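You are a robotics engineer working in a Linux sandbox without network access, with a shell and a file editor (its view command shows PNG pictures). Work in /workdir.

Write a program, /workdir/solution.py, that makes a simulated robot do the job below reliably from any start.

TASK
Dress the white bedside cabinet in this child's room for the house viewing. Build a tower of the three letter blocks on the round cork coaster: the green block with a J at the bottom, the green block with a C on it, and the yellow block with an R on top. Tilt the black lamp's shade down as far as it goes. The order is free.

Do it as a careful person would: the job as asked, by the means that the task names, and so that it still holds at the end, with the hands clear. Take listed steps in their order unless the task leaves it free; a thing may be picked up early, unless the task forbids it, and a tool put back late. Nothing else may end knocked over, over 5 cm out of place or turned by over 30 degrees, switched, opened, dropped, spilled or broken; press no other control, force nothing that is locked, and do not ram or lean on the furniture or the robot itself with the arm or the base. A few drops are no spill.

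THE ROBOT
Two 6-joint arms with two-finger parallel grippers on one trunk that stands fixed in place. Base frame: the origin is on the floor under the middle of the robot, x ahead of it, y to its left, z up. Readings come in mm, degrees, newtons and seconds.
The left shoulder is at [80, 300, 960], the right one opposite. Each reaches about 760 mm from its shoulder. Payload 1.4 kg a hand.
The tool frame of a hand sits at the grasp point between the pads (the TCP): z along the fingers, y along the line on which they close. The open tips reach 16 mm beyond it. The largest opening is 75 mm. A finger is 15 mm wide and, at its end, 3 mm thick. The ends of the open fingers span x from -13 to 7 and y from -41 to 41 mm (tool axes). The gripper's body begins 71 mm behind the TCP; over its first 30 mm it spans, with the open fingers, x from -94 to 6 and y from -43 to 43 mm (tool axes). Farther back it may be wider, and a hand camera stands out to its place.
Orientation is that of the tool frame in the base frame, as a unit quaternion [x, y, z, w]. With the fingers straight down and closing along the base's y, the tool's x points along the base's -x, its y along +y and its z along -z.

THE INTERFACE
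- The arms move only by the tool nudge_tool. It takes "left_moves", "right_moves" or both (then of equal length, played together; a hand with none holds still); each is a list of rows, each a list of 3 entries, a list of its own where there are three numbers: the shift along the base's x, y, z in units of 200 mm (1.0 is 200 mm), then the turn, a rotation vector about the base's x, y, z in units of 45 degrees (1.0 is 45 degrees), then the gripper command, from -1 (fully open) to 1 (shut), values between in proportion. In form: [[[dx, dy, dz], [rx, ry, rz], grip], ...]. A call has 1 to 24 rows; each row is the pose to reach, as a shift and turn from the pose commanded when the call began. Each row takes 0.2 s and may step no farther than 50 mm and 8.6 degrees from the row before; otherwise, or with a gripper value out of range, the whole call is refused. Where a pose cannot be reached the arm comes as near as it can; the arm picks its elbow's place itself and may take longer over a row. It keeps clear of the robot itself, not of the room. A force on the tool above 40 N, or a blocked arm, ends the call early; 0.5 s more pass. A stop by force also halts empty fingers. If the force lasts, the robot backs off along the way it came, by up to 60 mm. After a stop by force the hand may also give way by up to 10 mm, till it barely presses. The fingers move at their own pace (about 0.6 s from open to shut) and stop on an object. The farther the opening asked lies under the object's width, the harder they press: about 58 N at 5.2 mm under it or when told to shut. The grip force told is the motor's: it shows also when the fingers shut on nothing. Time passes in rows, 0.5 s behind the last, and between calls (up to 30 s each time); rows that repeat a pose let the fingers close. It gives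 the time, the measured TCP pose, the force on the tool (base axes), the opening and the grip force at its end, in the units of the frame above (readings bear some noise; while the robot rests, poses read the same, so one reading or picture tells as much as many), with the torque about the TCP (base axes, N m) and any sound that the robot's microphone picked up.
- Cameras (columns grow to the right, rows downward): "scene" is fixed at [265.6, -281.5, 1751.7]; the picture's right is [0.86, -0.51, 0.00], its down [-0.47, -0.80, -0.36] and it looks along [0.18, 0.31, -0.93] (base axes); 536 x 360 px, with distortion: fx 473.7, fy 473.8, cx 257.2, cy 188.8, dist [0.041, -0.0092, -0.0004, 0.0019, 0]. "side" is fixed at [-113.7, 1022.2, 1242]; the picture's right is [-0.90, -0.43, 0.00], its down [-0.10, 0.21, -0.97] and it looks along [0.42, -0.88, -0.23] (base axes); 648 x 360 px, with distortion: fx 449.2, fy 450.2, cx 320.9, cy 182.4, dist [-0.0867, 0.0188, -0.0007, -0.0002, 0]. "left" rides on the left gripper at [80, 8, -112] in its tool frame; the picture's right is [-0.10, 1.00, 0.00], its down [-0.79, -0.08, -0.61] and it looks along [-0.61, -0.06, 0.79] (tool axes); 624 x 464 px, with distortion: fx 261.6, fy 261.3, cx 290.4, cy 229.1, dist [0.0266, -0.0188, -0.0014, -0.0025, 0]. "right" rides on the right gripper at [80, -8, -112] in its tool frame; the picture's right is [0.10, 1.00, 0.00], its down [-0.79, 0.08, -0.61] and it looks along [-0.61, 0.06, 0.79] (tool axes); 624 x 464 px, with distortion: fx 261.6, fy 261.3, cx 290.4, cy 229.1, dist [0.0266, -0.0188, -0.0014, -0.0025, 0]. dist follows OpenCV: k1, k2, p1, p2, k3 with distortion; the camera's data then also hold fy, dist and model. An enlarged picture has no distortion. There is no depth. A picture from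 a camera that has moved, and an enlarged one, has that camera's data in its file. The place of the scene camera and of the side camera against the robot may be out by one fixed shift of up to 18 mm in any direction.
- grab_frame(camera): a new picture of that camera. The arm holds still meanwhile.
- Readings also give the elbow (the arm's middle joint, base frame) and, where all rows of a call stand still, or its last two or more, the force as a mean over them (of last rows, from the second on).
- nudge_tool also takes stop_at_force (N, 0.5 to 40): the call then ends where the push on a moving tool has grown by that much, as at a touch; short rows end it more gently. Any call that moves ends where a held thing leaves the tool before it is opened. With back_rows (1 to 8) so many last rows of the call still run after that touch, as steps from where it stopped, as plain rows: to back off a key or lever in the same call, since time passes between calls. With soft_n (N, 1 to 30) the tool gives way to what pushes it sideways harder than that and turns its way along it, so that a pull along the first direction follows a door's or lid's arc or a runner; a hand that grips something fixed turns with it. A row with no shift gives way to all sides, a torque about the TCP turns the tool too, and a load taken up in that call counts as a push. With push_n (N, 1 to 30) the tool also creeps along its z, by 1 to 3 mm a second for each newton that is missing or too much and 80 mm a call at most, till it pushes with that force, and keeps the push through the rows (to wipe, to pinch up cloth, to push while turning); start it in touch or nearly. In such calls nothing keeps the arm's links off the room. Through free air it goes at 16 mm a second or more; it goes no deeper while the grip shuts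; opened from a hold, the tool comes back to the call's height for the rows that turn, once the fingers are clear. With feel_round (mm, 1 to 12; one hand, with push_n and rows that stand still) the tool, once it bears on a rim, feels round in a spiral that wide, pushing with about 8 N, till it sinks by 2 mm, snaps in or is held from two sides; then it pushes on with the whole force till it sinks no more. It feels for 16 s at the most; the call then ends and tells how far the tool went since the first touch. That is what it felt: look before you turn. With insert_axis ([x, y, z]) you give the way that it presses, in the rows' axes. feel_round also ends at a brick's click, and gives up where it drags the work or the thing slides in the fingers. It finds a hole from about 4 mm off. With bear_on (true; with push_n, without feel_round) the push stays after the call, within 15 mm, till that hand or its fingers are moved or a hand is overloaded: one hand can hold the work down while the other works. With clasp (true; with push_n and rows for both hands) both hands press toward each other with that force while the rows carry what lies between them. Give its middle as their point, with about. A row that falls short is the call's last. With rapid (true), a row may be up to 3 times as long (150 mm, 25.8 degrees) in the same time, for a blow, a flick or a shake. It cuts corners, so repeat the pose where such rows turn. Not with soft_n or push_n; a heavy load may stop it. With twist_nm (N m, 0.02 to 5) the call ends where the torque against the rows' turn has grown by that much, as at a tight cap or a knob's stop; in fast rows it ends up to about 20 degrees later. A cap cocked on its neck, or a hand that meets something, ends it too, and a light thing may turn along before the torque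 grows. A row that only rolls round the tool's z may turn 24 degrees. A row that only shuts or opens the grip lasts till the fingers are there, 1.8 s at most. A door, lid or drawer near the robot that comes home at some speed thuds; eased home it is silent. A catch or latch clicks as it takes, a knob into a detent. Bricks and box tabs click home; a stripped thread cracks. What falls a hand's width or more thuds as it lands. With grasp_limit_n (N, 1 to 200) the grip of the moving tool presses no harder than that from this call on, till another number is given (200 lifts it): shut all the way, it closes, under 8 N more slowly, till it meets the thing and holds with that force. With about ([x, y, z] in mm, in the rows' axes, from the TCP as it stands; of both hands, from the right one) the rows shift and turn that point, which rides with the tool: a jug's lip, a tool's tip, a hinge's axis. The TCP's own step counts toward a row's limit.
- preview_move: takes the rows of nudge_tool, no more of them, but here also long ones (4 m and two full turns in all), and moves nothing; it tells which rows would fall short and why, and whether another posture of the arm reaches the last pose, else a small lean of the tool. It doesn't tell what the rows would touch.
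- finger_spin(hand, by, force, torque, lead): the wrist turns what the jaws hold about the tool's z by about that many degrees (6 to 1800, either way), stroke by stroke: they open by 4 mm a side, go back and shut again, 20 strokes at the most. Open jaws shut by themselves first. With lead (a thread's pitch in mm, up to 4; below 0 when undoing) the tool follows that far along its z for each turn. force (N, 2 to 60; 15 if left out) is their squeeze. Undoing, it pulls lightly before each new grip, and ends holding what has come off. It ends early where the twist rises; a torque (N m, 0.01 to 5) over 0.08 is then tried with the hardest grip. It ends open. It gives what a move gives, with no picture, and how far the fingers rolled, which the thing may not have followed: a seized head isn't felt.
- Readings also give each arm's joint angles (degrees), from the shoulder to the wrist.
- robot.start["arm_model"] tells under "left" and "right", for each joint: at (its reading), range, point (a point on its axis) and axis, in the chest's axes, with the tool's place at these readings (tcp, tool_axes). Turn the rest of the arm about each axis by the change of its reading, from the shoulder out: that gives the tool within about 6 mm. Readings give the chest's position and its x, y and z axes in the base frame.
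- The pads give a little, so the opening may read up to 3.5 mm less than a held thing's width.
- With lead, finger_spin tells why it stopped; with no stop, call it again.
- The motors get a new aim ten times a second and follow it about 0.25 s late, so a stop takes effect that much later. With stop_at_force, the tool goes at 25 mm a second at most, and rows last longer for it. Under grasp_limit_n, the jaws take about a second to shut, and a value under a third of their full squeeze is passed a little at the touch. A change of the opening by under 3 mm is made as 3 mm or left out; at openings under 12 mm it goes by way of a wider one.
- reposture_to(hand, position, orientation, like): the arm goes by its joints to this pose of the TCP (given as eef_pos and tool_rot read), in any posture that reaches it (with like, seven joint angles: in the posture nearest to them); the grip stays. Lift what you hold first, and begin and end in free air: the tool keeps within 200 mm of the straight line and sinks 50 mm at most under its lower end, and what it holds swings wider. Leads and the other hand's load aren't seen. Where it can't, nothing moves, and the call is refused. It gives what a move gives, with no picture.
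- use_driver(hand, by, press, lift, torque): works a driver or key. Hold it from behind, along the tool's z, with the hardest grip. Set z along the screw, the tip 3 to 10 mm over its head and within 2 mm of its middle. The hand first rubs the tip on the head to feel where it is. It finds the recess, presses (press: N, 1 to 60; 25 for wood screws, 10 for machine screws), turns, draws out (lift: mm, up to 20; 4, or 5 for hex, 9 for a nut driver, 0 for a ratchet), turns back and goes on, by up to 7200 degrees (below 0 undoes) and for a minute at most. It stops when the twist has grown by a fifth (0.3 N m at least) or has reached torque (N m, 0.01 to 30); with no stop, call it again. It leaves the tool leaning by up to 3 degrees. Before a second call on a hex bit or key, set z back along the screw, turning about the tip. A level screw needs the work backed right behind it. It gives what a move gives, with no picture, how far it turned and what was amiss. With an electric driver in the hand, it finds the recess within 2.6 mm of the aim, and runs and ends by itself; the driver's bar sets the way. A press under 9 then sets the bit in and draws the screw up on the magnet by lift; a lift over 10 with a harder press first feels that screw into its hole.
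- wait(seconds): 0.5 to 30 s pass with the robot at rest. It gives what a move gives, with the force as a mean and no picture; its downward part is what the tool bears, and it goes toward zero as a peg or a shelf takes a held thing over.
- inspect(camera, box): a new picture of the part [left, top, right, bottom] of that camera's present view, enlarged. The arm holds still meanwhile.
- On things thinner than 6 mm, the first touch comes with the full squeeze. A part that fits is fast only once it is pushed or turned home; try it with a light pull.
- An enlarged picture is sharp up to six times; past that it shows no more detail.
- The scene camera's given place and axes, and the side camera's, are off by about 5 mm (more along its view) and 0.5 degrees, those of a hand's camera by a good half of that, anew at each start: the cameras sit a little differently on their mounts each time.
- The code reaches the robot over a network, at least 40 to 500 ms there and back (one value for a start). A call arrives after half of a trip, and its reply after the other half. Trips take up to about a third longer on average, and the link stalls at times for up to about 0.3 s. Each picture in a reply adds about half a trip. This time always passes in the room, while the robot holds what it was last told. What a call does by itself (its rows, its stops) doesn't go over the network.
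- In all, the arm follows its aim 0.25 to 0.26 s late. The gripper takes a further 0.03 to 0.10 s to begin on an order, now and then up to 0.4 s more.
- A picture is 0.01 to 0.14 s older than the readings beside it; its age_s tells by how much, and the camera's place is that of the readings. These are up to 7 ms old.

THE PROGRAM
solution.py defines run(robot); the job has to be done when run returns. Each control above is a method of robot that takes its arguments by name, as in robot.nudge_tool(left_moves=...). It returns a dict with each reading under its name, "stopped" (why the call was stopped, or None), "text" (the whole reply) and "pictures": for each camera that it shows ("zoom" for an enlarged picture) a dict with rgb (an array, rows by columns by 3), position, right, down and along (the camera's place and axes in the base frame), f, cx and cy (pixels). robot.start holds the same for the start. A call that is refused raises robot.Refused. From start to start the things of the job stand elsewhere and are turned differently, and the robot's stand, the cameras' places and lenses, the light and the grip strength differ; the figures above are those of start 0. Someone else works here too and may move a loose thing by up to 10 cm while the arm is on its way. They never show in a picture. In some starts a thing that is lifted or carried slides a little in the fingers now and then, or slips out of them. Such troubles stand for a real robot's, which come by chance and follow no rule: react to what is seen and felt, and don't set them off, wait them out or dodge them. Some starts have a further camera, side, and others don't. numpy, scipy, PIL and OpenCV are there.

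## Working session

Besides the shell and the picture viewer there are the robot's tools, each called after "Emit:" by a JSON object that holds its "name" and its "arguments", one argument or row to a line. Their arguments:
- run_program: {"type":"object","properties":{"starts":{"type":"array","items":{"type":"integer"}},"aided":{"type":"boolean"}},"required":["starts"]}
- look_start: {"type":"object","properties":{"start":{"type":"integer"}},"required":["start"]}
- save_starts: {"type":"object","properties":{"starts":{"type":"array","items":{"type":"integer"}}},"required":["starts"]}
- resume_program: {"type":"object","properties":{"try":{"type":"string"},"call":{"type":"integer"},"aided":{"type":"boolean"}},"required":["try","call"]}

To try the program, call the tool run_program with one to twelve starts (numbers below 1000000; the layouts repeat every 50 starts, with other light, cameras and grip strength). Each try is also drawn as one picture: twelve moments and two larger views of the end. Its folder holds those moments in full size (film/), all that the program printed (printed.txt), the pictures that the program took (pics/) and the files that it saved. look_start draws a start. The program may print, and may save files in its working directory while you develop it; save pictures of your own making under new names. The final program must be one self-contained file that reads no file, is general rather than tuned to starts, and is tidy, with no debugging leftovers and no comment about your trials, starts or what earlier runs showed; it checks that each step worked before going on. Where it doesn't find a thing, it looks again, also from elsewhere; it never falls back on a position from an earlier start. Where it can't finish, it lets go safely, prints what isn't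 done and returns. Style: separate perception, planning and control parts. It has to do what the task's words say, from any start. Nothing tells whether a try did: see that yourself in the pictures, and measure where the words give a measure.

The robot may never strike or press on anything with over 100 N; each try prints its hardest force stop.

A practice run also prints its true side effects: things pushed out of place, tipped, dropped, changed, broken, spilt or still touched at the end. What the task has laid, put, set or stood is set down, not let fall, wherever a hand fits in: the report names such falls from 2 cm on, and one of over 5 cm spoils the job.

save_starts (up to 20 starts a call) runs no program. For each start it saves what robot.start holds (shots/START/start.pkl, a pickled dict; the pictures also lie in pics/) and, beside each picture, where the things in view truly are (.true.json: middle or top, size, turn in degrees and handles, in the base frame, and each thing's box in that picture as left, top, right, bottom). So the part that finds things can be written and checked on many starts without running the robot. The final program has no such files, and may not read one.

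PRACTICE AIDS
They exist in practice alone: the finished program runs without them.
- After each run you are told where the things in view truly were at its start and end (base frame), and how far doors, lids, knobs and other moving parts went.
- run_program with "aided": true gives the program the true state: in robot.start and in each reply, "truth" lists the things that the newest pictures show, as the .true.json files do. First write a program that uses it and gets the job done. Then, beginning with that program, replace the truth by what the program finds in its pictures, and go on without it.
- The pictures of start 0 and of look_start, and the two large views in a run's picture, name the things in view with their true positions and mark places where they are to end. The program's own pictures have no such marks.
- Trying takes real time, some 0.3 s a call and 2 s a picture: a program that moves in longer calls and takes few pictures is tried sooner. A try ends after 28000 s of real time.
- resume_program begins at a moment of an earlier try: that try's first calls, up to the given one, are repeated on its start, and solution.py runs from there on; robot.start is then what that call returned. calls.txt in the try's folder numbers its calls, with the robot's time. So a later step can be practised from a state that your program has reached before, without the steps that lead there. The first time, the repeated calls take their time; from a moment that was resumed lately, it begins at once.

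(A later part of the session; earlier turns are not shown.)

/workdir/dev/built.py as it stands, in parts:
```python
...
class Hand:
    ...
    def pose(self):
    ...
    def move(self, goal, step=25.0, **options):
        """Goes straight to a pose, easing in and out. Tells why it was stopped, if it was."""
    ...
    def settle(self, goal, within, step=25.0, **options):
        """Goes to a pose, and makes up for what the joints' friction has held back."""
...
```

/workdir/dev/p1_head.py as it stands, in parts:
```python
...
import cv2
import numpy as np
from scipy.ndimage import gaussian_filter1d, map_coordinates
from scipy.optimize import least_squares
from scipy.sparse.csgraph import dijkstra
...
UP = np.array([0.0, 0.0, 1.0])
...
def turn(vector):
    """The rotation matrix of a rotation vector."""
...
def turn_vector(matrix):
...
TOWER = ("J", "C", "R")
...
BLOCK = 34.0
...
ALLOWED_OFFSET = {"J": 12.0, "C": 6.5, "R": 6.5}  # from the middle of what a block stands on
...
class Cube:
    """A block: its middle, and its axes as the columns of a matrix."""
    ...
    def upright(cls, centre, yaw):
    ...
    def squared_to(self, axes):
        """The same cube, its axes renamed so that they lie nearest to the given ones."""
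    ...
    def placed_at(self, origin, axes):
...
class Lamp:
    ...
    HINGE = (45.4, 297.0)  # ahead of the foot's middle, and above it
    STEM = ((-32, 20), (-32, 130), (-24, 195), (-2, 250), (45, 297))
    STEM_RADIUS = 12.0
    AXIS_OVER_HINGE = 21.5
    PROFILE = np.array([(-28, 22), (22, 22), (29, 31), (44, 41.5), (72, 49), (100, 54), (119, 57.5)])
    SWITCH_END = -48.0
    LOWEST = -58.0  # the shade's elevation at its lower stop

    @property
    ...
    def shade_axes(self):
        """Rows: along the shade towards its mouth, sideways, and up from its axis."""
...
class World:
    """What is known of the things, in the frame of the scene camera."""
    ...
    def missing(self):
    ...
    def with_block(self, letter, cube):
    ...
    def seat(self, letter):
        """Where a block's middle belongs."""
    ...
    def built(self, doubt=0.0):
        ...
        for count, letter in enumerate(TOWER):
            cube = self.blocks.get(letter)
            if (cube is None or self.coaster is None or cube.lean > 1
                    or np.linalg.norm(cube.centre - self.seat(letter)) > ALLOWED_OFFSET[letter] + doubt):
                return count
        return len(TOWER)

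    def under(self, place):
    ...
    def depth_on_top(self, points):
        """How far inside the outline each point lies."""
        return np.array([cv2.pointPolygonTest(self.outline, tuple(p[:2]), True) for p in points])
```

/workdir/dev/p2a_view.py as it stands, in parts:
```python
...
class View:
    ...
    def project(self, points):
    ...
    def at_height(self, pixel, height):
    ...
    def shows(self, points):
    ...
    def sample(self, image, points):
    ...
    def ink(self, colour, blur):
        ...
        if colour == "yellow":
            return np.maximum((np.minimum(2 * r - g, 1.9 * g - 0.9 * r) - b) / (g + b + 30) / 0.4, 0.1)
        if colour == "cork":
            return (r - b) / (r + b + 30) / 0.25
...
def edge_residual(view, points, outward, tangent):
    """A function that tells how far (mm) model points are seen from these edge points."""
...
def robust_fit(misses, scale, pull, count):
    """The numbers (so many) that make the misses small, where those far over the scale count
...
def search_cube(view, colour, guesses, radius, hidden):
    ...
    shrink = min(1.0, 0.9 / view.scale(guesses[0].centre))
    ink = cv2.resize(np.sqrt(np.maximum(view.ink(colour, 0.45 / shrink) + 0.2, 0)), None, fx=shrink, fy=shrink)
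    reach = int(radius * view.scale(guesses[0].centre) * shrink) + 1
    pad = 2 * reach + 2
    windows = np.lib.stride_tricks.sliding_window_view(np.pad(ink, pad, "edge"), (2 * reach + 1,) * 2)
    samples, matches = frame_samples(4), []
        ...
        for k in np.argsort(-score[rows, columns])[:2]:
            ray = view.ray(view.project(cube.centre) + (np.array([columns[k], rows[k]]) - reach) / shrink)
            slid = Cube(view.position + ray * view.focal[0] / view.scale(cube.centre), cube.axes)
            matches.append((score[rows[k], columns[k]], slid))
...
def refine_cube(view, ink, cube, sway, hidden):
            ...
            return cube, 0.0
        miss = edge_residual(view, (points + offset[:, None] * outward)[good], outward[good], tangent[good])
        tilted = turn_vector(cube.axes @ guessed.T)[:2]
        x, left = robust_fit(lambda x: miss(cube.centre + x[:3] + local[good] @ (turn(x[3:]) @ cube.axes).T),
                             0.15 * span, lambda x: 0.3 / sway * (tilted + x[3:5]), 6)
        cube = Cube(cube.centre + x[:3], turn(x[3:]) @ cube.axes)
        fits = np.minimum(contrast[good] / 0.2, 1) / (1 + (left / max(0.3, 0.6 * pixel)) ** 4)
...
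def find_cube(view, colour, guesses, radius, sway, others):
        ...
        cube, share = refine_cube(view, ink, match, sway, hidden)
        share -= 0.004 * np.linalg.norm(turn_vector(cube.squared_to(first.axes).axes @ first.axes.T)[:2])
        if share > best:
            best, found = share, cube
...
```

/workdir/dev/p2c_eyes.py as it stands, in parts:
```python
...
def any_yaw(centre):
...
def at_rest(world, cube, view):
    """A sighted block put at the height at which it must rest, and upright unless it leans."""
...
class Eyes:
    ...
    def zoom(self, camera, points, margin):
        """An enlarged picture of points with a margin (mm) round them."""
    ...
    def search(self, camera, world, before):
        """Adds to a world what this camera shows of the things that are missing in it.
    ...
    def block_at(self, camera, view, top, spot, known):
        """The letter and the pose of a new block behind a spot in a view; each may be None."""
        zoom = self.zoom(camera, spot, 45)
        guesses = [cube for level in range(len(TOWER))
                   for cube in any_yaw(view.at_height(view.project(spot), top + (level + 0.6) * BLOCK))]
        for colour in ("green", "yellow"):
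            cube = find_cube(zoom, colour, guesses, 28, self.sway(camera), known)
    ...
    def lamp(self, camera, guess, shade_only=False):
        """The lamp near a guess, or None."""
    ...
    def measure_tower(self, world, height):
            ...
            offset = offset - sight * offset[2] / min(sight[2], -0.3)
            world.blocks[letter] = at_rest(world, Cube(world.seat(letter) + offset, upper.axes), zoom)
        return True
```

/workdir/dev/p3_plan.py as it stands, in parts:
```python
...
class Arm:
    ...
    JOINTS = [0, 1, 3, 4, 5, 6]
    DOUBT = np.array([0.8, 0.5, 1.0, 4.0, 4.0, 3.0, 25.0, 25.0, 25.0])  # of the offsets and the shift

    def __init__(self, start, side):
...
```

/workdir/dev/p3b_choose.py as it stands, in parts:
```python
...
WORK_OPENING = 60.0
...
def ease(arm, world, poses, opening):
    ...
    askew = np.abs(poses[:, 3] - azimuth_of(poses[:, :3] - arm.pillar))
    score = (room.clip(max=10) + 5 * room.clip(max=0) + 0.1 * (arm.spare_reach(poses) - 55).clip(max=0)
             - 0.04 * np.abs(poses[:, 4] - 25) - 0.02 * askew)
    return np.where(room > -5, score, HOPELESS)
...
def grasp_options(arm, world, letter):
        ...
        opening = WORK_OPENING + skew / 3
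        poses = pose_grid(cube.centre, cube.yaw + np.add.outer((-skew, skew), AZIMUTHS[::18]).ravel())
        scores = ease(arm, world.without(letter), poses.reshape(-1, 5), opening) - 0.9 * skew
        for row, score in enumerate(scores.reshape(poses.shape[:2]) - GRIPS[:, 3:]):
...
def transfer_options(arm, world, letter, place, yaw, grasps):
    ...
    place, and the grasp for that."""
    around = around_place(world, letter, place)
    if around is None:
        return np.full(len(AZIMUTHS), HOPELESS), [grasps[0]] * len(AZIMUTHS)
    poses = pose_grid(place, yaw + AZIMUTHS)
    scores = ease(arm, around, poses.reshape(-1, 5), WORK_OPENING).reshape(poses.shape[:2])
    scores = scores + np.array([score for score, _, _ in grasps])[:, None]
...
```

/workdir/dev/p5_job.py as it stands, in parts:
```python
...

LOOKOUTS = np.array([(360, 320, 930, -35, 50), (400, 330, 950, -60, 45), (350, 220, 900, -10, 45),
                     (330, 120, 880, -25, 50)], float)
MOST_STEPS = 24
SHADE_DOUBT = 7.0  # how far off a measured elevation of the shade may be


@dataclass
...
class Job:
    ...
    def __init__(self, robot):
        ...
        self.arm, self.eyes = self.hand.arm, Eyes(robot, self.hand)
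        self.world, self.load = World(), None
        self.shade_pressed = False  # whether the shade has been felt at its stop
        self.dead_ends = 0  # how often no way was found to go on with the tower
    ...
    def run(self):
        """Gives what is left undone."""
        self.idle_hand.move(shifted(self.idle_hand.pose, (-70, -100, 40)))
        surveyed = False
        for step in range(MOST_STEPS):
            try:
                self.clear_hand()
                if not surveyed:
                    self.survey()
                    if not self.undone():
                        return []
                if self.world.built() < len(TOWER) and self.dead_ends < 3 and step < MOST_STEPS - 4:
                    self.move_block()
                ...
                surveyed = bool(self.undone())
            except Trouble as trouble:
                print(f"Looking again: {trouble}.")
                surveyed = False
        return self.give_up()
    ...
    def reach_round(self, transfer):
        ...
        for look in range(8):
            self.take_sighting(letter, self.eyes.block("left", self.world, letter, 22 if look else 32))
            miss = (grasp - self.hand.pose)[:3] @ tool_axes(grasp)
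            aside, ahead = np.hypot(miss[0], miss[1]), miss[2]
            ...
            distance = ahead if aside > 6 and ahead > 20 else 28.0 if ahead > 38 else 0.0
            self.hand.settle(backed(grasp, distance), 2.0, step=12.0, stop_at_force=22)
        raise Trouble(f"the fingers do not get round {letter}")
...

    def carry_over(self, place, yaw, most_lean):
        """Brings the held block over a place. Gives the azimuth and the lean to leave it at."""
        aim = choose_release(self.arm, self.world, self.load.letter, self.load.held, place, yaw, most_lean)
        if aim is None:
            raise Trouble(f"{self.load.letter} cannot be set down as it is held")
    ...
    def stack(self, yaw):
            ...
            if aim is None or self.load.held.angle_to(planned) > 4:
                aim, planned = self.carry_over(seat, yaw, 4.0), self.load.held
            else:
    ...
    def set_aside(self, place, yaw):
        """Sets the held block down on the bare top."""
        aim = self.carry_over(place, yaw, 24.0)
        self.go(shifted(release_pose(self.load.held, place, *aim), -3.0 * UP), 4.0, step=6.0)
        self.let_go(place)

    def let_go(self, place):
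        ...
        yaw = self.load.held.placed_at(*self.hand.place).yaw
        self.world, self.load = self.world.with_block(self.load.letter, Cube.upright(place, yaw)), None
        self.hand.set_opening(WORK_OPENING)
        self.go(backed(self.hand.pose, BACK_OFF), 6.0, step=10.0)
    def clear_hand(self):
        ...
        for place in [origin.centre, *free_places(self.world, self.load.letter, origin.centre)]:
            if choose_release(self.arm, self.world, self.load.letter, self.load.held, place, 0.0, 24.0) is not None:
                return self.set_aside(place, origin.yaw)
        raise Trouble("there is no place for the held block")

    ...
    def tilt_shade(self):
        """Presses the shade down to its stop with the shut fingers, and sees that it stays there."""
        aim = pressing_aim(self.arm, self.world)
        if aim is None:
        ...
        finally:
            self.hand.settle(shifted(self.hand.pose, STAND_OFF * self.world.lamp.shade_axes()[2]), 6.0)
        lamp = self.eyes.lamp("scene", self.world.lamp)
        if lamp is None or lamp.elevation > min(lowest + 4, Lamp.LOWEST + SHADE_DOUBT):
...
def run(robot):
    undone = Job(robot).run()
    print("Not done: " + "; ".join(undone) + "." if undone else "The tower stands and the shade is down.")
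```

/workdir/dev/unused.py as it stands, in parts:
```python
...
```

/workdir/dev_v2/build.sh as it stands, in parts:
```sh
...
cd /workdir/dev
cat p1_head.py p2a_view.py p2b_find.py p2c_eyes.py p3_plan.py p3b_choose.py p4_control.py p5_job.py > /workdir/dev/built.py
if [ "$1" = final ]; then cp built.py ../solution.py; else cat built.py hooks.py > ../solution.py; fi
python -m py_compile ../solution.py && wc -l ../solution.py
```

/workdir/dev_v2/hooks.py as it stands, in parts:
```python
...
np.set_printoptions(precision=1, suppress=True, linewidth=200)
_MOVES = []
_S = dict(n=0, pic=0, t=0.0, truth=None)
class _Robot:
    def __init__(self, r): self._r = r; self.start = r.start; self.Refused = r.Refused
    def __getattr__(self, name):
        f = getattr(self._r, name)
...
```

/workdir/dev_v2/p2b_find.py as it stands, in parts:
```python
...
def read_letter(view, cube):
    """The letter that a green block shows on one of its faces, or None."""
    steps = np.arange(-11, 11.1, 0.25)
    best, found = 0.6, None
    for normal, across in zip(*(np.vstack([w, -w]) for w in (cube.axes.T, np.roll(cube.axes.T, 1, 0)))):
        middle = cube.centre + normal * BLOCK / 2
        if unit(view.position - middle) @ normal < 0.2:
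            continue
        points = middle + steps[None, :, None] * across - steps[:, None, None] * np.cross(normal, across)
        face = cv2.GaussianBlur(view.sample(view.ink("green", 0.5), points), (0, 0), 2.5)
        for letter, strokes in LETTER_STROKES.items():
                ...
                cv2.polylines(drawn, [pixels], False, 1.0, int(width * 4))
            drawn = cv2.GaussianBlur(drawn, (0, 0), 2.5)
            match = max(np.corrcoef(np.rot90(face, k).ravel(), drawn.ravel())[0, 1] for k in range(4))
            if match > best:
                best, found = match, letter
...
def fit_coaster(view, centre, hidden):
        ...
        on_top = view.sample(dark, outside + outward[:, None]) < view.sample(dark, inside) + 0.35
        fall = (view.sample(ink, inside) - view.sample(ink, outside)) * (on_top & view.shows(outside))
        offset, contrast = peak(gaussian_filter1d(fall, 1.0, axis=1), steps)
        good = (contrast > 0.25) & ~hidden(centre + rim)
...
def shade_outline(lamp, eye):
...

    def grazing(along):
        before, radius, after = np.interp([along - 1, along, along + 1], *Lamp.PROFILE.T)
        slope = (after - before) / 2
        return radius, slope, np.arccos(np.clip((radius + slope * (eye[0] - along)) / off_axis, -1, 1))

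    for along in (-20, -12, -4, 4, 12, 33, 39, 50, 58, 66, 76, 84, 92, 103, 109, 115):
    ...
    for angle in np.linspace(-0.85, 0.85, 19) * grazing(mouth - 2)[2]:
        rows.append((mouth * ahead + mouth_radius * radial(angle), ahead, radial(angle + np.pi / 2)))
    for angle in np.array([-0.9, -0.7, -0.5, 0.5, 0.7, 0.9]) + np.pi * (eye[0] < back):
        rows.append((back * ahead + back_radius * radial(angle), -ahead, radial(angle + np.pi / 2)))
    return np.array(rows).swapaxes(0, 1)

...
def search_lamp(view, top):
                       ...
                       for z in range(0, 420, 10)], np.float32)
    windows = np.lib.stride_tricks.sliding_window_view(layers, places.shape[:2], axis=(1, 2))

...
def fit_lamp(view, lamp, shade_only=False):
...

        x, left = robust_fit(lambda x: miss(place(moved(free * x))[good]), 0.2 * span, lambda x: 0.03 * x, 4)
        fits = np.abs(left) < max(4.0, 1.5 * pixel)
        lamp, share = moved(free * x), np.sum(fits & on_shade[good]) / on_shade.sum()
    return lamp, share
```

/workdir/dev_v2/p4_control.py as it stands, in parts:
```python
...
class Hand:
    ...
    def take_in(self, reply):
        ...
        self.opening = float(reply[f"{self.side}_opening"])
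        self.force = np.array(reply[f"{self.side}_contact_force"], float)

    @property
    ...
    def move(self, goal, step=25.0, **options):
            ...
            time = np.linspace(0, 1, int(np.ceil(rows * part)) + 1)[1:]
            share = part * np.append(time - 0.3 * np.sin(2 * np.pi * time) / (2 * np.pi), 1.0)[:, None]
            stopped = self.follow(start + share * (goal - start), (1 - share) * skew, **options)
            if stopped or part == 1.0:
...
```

```bash
cd /workdir; rm -rf dev_v3; cp -r dev dev_v3; cd dev; cat > tidy1.py <<'E'
def sub(f, *pairs):
    s = open(f).read()
    for a, b in zip(pairs[::2], pairs[1::2]):
        assert s.count(a) == 1, (f, a, s.count(a))
        s = s.replace(a, b)
    open(f, 'w').write(s)

sub('p1_head.py',
'''    PROFILE = np.array([(-28, 22), (22, 22), (29, 31), (44, 41.5), (72, 49), (100, 54), (119, 57.5)])
    SWITCH_END = -48.0
''',
'''    PROFILE = np.array([(-28, 22), (22, 22), (29, 31), (44, 41.5), (72, 49), (100, 54),
                        (119, 57.5)])  # along the shade's axis, and its radius there
    SWITCH_END = -48.0  # along the shade's axis
''',
'''    STEM = ((-32, 20), (-32, 130), (-24, 195), (-2, 250), (45, 297))
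''',
'''    STEM = ((-32, 20), (-32, 130), (-24, 195), (-2, 250), (45, 297))  # likewise
''',
'''            cube = self.blocks.get(letter)
            if (cube is None or self.coaster is None or cube.lean > 1
                    or np.linalg.norm(cube.centre - self.seat(letter)) > ALLOWED_OFFSET[letter] + doubt):
                return count
''',
'''            cube = self.blocks.get(letter)
            if cube is None or self.coaster is None or cube.lean > 1:
                return count
            if np.linalg.norm(cube.centre - self.seat(letter)) > ALLOWED_OFFSET[letter] + doubt:
                return count
''',
'''        return np.array([cv2.pointPolygonTest(self.outline, tuple(p[:2]), True) for p in points])

''',
'''        return np.array([cv2.pointPolygonTest(self.outline, tuple(p[:2]), True) for p in points])


''')

sub('p2a_view.py',
'''            return np.maximum((np.minimum(2 * r - g, 1.9 * g - 0.9 * r) - b) / (g + b + 30) / 0.4, 0.1)
''',
'''            red_and_green = np.minimum(2 * r - g, 1.9 * g - 0.9 * r)
            return np.maximum((red_and_green - b) / (g + b + 30) / 0.4, 0.1)
''',
'''    ink = cv2.resize(np.sqrt(np.maximum(view.ink(colour, 0.45 / shrink) + 0.2, 0)), None, fx=shrink, fy=shrink)
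''',
'''    ink = np.sqrt(np.maximum(view.ink(colour, 0.45 / shrink) + 0.2, 0))
    ink = cv2.resize(ink, None, fx=shrink, fy=shrink)
''',
'''np.lib.stride_tricks.sliding_window_view(np.pad(ink''', '''sliding_window_view(np.pad(ink''',
'''            ray = view.ray(view.project(cube.centre) + (np.array([columns[k], rows[k]]) - reach) / shrink)
''',
'''            slide = (np.array([columns[k], rows[k]]) - reach) / shrink
            ray = view.ray(view.project(cube.centre) + slide)
''',
'''        miss = edge_residual(view, (points + offset[:, None] * outward)[good], outward[good], tangent[good])
        tilted = turn_vector(cube.axes @ guessed.T)[:2]
        x, left = robust_fit(lambda x: miss(cube.centre + x[:3] + local[good] @ (turn(x[3:]) @ cube.axes).T),
                             0.15 * span, lambda x: 0.3 / sway * (tilted + x[3:5]), 6)
''',
'''        edges = points + offset[:, None] * outward
        miss = edge_residual(view, edges[good], outward[good], tangent[good])
        tilted = turn_vector(cube.axes @ guessed.T)[:2]
        x, left = robust_fit(
            lambda x: miss(cube.centre + x[:3] + local[good] @ (turn(x[3:]) @ cube.axes).T),
            0.15 * span, lambda x: 0.3 / sway * (tilted + x[3:5]), 6)
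''',
'''        share -= 0.004 * np.linalg.norm(turn_vector(cube.squared_to(first.axes).axes @ first.axes.T)[:2])
''',
'''        tilted = turn_vector(cube.squared_to(first.axes).axes @ first.axes.T)[:2]
        share -= 0.004 * np.linalg.norm(tilted)
''')
sub('p1_head.py', 'import numpy as np\n', 'import numpy as np\nfrom numpy.lib.stride_tricks import sliding_window_view\n')

sub('p2b_find.py',
'''    steps = np.arange(-11, 11.1, 0.25)
    best, found = 0.6, None
    for normal, across in zip(*(np.vstack([w, -w]) for w in (cube.axes.T, np.roll(cube.axes.T, 1, 0)))):
''',
'''    steps, normals = np.arange(-11, 11.1, 0.25), np.vstack([cube.axes.T, -cube.axes.T])
    best, found = 0.6, None
    for normal, across in zip(normals, np.roll(normals, 1, 0)):
''',
'''        points = middle + steps[None, :, None] * across - steps[:, None, None] * np.cross(normal, across)
''',
'''        down = np.cross(across, normal)
        points = middle + steps[None, :, None] * across + steps[:, None, None] * down
''',
'''            drawn = cv2.GaussianBlur(drawn, (0, 0), 2.5)
            match = max(np.corrcoef(np.rot90(face, k).ravel(), drawn.ravel())[0, 1] for k in range(4))
''',
'''            drawn = cv2.GaussianBlur(drawn, (0, 0), 2.5).ravel()
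            match = max(np.corrcoef(np.rot90(face, k).ravel(), drawn)[0, 1] for k in range(4))
''',
'''        fall = (view.sample(ink, inside) - view.sample(ink, outside)) * (on_top & view.shows(outside))
''',
'''        fall = view.sample(ink, inside) - view.sample(ink, outside)
        fall = fall * (on_top & view.shows(outside))
''',
'''        return radius, slope, np.arccos(np.clip((radius + slope * (eye[0] - along)) / off_axis, -1, 1))
''',
'''        cosine = (radius + slope * (eye[0] - along)) / off_axis
        return radius, slope, np.arccos(np.clip(cosine, -1, 1))
''',
'''        rows.append((mouth * ahead + mouth_radius * radial(angle), ahead, radial(angle + np.pi / 2)))
''',
'''        rows.append((mouth * ahead + mouth_radius * radial(angle), ahead, tangent(angle)))
''',
'''-ahead, radial(angle + np.pi / 2)))
''', '''-ahead, tangent(angle)))
''',
'''    def grazing(along):
''',
'''    def tangent(angle):
        return radial(angle + np.pi / 2)

    def grazing(along):
''',
'np.lib.stride_tricks.sliding_window_view(layers', 'sliding_window_view(layers',
'''        miss = edge_residual(view, (points + offset[:, None] * outward)[good], outward[good], tangent[good])
''',
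'''        edges = points + offset[:, None] * outward
        miss = edge_residual(view, edges[good], outward[good], tangent[good])
''',
'''        x, left = robust_fit(lambda x: miss(place(moved(free * x))[good]), 0.2 * span, lambda x: 0.03 * x, 4)
''',
'''        x, left = robust_fit(lambda x: miss(place(moved(free * x))[good]), 0.2 * span,
                             lambda x: 0.03 * x, 4)
''')

sub('p2c_eyes.py',
'''        zoom = self.zoom(camera, spot, 45)
        guesses = [cube for level in range(len(TOWER))
                   for cube in any_yaw(view.at_height(view.project(spot), top + (level + 0.6) * BLOCK))]
''',
'''        zoom, pixel = self.zoom(camera, spot, 45), view.project(spot)
        guesses = [cube for level in range(len(TOWER))
                   for cube in any_yaw(view.at_height(pixel, top + (level + 0.6) * BLOCK))]
''',
'''            world.blocks[letter] = at_rest(world, Cube(world.seat(letter) + offset, upper.axes), zoom)
''',
'''            measured = Cube(world.seat(letter) + offset, upper.axes)
            world.blocks[letter] = at_rest(world, measured, zoom)
''')

sub('p3_plan.py',
'''    DOUBT = np.array([0.8, 0.5, 1.0, 4.0, 4.0, 3.0, 25.0, 25.0, 25.0])  # of the offsets and the shift
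''',
'''    DOUBT = np.array([0.8, 0.5, 1.0, 4.0, 4.0, 3.0] + [25.0] * 3)  # of the offsets and the shift
''')

sub('p3b_choose.py',
'''    score = (room.clip(max=10) + 5 * room.clip(max=0) + 0.1 * (arm.spare_reach(poses) - 55).clip(max=0)
''',
'''    stretched = (55 - arm.spare_reach(poses)).clip(min=0)
    score = (room.clip(max=10) + 5 * room.clip(max=0) - 0.1 * stretched
''',
'''        poses = pose_grid(cube.centre, cube.yaw + np.add.outer((-skew, skew), AZIMUTHS[::18]).ravel())
''',
'''        azimuths = cube.yaw + np.add.outer((-skew, skew), AZIMUTHS[::18]).ravel()
        poses = pose_grid(cube.centre, azimuths)
''',
'''    around = around_place(world, letter, place)
    ahead = held''',
'''    around = around_place(world, letter, place)
    if around is None:
        return None
    ahead = held''',
'''    if around is None:
        return None
    scores = ease(arm, around, np.array([release_pose(held, place, *aim) for aim in aims]), WORK_OPENING)
''',
'''    poses = np.array([release_pose(held, place, *aim) for aim in aims])
    scores = ease(arm, around, poses, WORK_OPENING)
''')

sub('p4_control.py',
'''        self.force = np.array(reply[f"{self.side}_contact_force"], float)
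''', '',
'''            share = part * np.append(time - 0.3 * np.sin(2 * np.pi * time) / (2 * np.pi), 1.0)[:, None]
''',
'''            eased = time - 0.3 * np.sin(2 * np.pi * time) / (2 * np.pi)
            share = part * np.append(eased, 1.0)[:, None]
''')
sub('hooks.py', '''_MOVES = []
''', '''_MOVES = []
_ti = Hand.take_in
def _take(h, reply): _ti(h, reply); h.force = np.array(reply[f"{h.side}_contact_force"], float)
Hand.take_in = _take
''')
E
python tidy1.py && ./build.sh dev
```

```text
1825 ../solution.py
```

```bash
cd /workdir/dev; cat > tidy2.py <<'E'
exec(open('tidy1.py').read().split("sub('p1_head.py',")[0])
sub('p5_job.py',
'''SHADE_DOUBT = 7.0  # how far off a measured elevation of the shade may be
''',
'''SHADE_DOUBT = 7.0  # how far off a measured elevation of the shade may be
TOUCH_FORCE = 22.0  # N; more than the joints' friction shows in free air
''',
'''LOOKOUTS = np.array([''', '''# Poses before the robot from which the hand's camera overlooks the top.
LOOKOUTS = np.array([''',
'''        self.world, self.load = World(), None
        self.shade_pressed''',
'''        self.failures = (Trouble, robot.Refused)
        self.world, self.load = World(), None
        self.shade_pressed''',
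'''        self.idle_hand.move(shifted(self.idle_hand.pose, (-70, -100, 40)))
''',
'''        self.idle_hand.move(shifted(self.idle_hand.pose, (-70, -100, 40)))  # out of the view
''',
'''            except Trouble as trouble:
                print(f"Looking again: {trouble}.")
''',
'''            except self.failures as trouble:
                print(f"Looking again: {trouble}.")
''',
'''        try:
            self.clear_hand()
            self.travel(LOOKOUTS[0])
        except Trouble as trouble:
            print(f"The hand stays where it is: {trouble}.")
        return''',
'''        """Sets down what is held and withdraws the hand. Gives what is left undone."""
        for way_out in (self.clear_hand, self.set_down_below, lambda: self.travel(LOOKOUTS[0])):
            try:
                way_out()
            except self.failures as trouble:
                print(f"While giving up: {trouble}.")
        return''',
'''            self.take_sighting(letter, self.eyes.block("left", self.world, letter, 22 if look else 32))
''',
'''            seen = self.eyes.block("left", self.world, letter, 22 if look else 32)
            self.take_sighting(letter, seen)
''',
'stop_at_force=22)', 'stop_at_force=TOUCH_FORCE)',
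'''    def carry_over(self, place, yaw, most_lean):
        """Brings the held block over a place. Gives the azimuth and the lean to leave it at."""
        aim = choose_release(self.arm, self.world, self.load.letter, self.load.held, place, yaw, most_lean)
''',
'''    def release_aim(self, place, yaw, most_lean):
        letter, held = self.load.letter, self.load.held
        return choose_release(self.arm, self.world, letter, held, place, yaw, most_lean)

    def carry_over(self, place, yaw, most_lean):
        """Brings the held block over a place. Gives the azimuth and the lean to leave it at."""
        aim = self.release_aim(place, yaw, most_lean)
''',
'''self.carry_over(seat, yaw, 4.0)''', '''self.carry_over(seat, yaw, TOWER_LEAN)''',
'''        aim = self.carry_over(place, yaw, 24.0)
        self.go(shifted(release_pose(self.load.held, place, *aim), -3.0 * UP), 4.0, step=6.0)
        self.let_go(place)
''',
'''        self.set_down(place, self.carry_over(place, yaw, ASIDE_LEAN))

    def set_down_below(self):
        """The last resort: sets a block that is still held down on what is right below it."""
        if self.load is not None:
            x, y, _ = self.load.held.placed_at(*self.hand.place).centre
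            self.set_down(np.array([x, y, self.world.top + BLOCK / 2]), (self.hand.pose[3], 0.0))

    def set_down(self, place, aim):
        """Lowers the held block to a place, or until something bears it, and lets go."""
        goal = shifted(release_pose(self.load.held, place, *aim), -3.0 * UP)
        self.hand.settle(goal, 4.0, step=6.0, stop_at_force=TOUCH_FORCE)
        self.let_go(place)
''',
'''        self.world, self.load = self.world.with_block(self.load.letter, Cube.upright(place, yaw)), None
''',
'''        self.world = self.world.with_block(self.load.letter, Cube.upright(place, yaw))
        self.load = None
''',
'''            if choose_release(self.arm, self.world, self.load.letter, self.load.held, place, 0.0, 24.0) is not None:
                return self.set_aside(place, origin.yaw)
''',
'''            if self.release_aim(place, origin.yaw, ASIDE_LEAN) is not None:
                self.set_aside(place, origin.yaw)
                return
''',
'''        """Presses the shade down to its stop with the shut fingers, and sees that it stays there."""
''',
'''        """Presses the shade down to its stop with the shut fingers, and sees that it stays."""
''',
'''            self.hand.settle(shifted(self.hand.pose, STAND_OFF * self.world.lamp.shade_axes()[2]), 6.0)
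''',
'''            away = STAND_OFF * self.world.lamp.shade_axes()[2]
            self.hand.settle(shifted(self.hand.pose, away), 6.0)
''',
'''    print("Not done: " + "; ".join(undone) + "." if undone else "The tower stands and the shade is down.")
''',
'''    if undone:
        print("Not done: " + "; ".join(undone) + ".")
    else:
        print("The tower stands and the shade is down.")
''',
'''MOST_STEPS = 24
''', '''MOST_STEPS = 24
TOWER_LEAN, ASIDE_LEAN = 4.0, 24.0  # how far a block may lean as it is let go
''')
E
python tidy2.py && ./build.sh dev && awk 'length>100{print FILENAME":"FNR": "$0}' p[1-5]*.py; python unused.py; sed -n 1,60p common.py; ls ../shots/3 ../shots/3/pics
```

```text
1851 ../solution.py
import pickle, json, glob, numpy as np, cv2, os
def load(n):
    s=pickle.load(open(f'/workdir/shots/{n}/start.pkl','rb'))
    things=[]
    for f in sorted(glob.glob(f'/workdir/shots/{n}/pics/*.true.json')):
        for t in json.load(open(f))['things']:
            if 'centre' not in t: continue
            if not any(u['name']==t['name'] and u['centre']==t['centre'] for u in things): things.append(t)
    return s,things
def save(name,rgb): cv2.imwrite('/workdir/view/'+name,cv2.cvtColor(np.ascontiguousarray(rgb),cv2.COLOR_RGB2BGR))
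def grid(ims,cols):
    h=max(i.shape[0] for i in ims); w=max(i.shape[1] for i in ims)
    rows=(len(ims)+cols-1)//cols
    G=np.zeros((rows*h,cols*w,3),np.uint8)
    for k,i in enumerate(ims):
        G[k//cols*h:k//cols*h+i.shape[0],k%cols*w:k%cols*w+i.shape[1]]=i
    return G
../shots/3:
pics
start.pkl

../shots/3/pics:
000_left.json
000_left.png
000_left.true.json
000_right.json
000_right.png
000_right.true.json
000_scene.json
000_scene.png
000_scene.true.json
000_side.json
000_side.png
000_side.true.json
```

```bash
cd /workdir/dev; cat > mock.py <<'E'
import sys, time, numpy as np, cv2, built as B
from common import load
from scipy.spatial.transform import Rotation as R
np.set_printoptions(precision=1, suppress=True)
class Mock:
    class Refused(Exception): pass
    def __init__(s, n, blank=()):
        s.start, s.truth = load(n); s.blank = blank; s.calls = 0; s.width = 0.0; s.on_move = None
        s.st = {k: v for k, v in s.start.items() if k.startswith(('left_', 'right_'))}
        s.mount = {}
        for side in ('left', 'right'):
            p = s.start['pictures'][side]; A = R.from_quat(s.st[side + '_tool_rot']).as_matrix()
            s.mount[side] = [(np.array(p['position']) - s.st[side + '_eef_pos']) @ A] + [np.array(p[k]) @ A for k in ('right', 'down', 'along')]
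    def pic(s, cam):
        p = dict(s.start['pictures'][cam])
        if cam in s.mount:
            A = R.from_quat(s.st[cam + '_tool_rot']).as_matrix(); m = s.mount[cam]
            p.update(position=s.st[cam + '_eef_pos'] + A @ m[0], right=A @ m[1], down=A @ m[2], along=A @ m[3])
        if cam in s.blank: p['rgb'] = np.full_like(p['rgb'], 128)
        return p
    def grab_frame(s, camera): s.calls += 1; return dict(pictures={camera: s.pic(camera)})
    def inspect(s, camera, box):
        s.calls += 1; p = s.pic(camera); h, w = p['rgb'].shape[:2]; l, t, r, b = box
        assert 0 <= l < r <= w and 0 <= t < b <= h, box
        k = min(w / (r - l), h / (b - t)); K = np.array([[p['f'], 0, p['cx']], [0, p.get('fy', p['f']), p['cy']], [0, 0, 1]])
        N = np.array([[p['f'] * k, 0, (p['cx'] - l) * k], [0, p['f'] * k, (p['cy'] - t) * k], [0, 0, 1]])
        mx, my = cv2.initUndistortRectifyMap(K, np.array(p['dist'], float), None, N, (int((r - l) * k), int((b - t) * k)), cv2.CV_32FC1)
        z = {a: p[a] for a in ('position', 'right', 'down', 'along')}
        z.update(rgb=cv2.remap(p['rgb'], mx, my, cv2.INTER_CUBIC), f=N[0, 0], cx=N[0, 2], cy=N[1, 2])
        return dict(pictures=dict(zoom=z))
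    def nudge_tool(s, **k):
        s.calls += 1
        for side in ('left', 'right'):
            rows = k.get(side + '_moves')
            if rows:
                assert 1 <= len(rows) <= 24
                P = np.array([[0, 0, 0]] + [r[0] for r in rows]) * 200; Q = R.from_rotvec(np.array([[0, 0, 0]] + [r[1] for r in rows]) * 45, degrees=True)
                if np.linalg.norm(np.diff(P, axis=0), axis=1).max() > 50 or np.degrees((Q[1:] * Q[:-1].inv()).magnitude()).max() > 8.6: raise s.Refused('too long a step')
                s.st[side + '_eef_pos'] = np.array(s.st[side + '_eef_pos']) + P[-1]
                s.st[side + '_tool_rot'] = (Q[-1] * R.from_quat(s.st[side + '_tool_rot'])).as_quat()
                s.st[side + '_opening'] = max((1 - rows[-1][2]) * 37.5, s.width)
        return dict(s.st, stopped=s.on_move() if s.on_move else None)
if __name__ == '__main__':
    for blank in (('scene', 'left', 'side'), ('left',), ('scene', 'left')):
        m = Mock(3, blank); t = time.time(); B.MOST_STEPS = 3
        print('--- blank', blank); B.run(m); print(m.calls, 'calls', round(time.time() - t), 's')
    # side camera search
    ok = 0
    for n in range(0, 50, 3):
        m = Mock(n)
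        if 'side' not in m.start['pictures']: continue
        j = B.Job(m); w = B.World(); j.eyes.search('side', w, B.World())
        T = [np.array(t['centre']) for t in m.truth if t['name'] == 'letter block']
        print(n, 'missing', w.missing(), {k: round(min(np.linalg.norm(c.centre - t) for t in T)) for k, c in w.blocks.items()})
E
timeout 560 python mock.py 2>&1 | cut -c1-200
```

```text
--- blank ('scene', 'left', 'side')
Looking again: not found: coaster, lamp, block J, block C, block R.
Looking again: not found: coaster, lamp, block J, block C, block R.
Looking again: not found: coaster, lamp, block J, block C, block R.
Not done: block J is not in the tower; block C is not in the tower; block R is not in the tower; the shade is not all the way down.
17 calls 6 s
--- blank ('left',)
Looking again: not found: block J, block C, block R.
Looking again: not found: block J, block C, block R.
Looking again: not found: block J, block C, block R.
Not done: block J is not in the tower; block C is not in the tower; block R is not in the tower; the shade is not all the way down.
70 calls 10 s
--- blank ('scene', 'left')
Looking again: not found: block J, block C, block R.
Looking again: not found: block J, block C, block R.
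Looking again: not found: block J, block C, block R.
Not done: block J is not in the tower; block C is not in the tower; block R is not in the tower; the shade is not all the way down.
32 calls 7 s
0 missing ['lamp', 'block J', 'block C', 'block R'] {}
3 missing ['block J', 'block C', 'block R'] {}
6 missing ['block J', 'block C', 'block R'] {}
9 missing ['block J', 'block C', 'block R'] {}
12 missing ['coaster', 'block J', 'block C', 'block R'] {}
15 missing ['block J', 'block C', 'block R'] {}
18 missing ['block J', 'block C', 'block R'] {}
21 missing ['block J', 'block C', 'block R'] {}
24 missing ['block J', 'block C', 'block R'] {}
27 missing ['lamp', 'block J', 'block C', 'block R'] {}
30 missing ['lamp', 'block J', 'block C', 'block R'] {}
33 missing ['block J', 'block C', 'block R'] {}
36 missing ['coaster', 'lamp', 'block J', 'block C', 'block R'] {}
39 missing ['block J', 'block C', 'block R'] {}
42 missing ['block J', 'block C', 'block R'] {}
45 missing ['block J', 'block C', 'block R'] {}
48 missing ['coaster', 'block J', 'block C', 'block R'] {}
```

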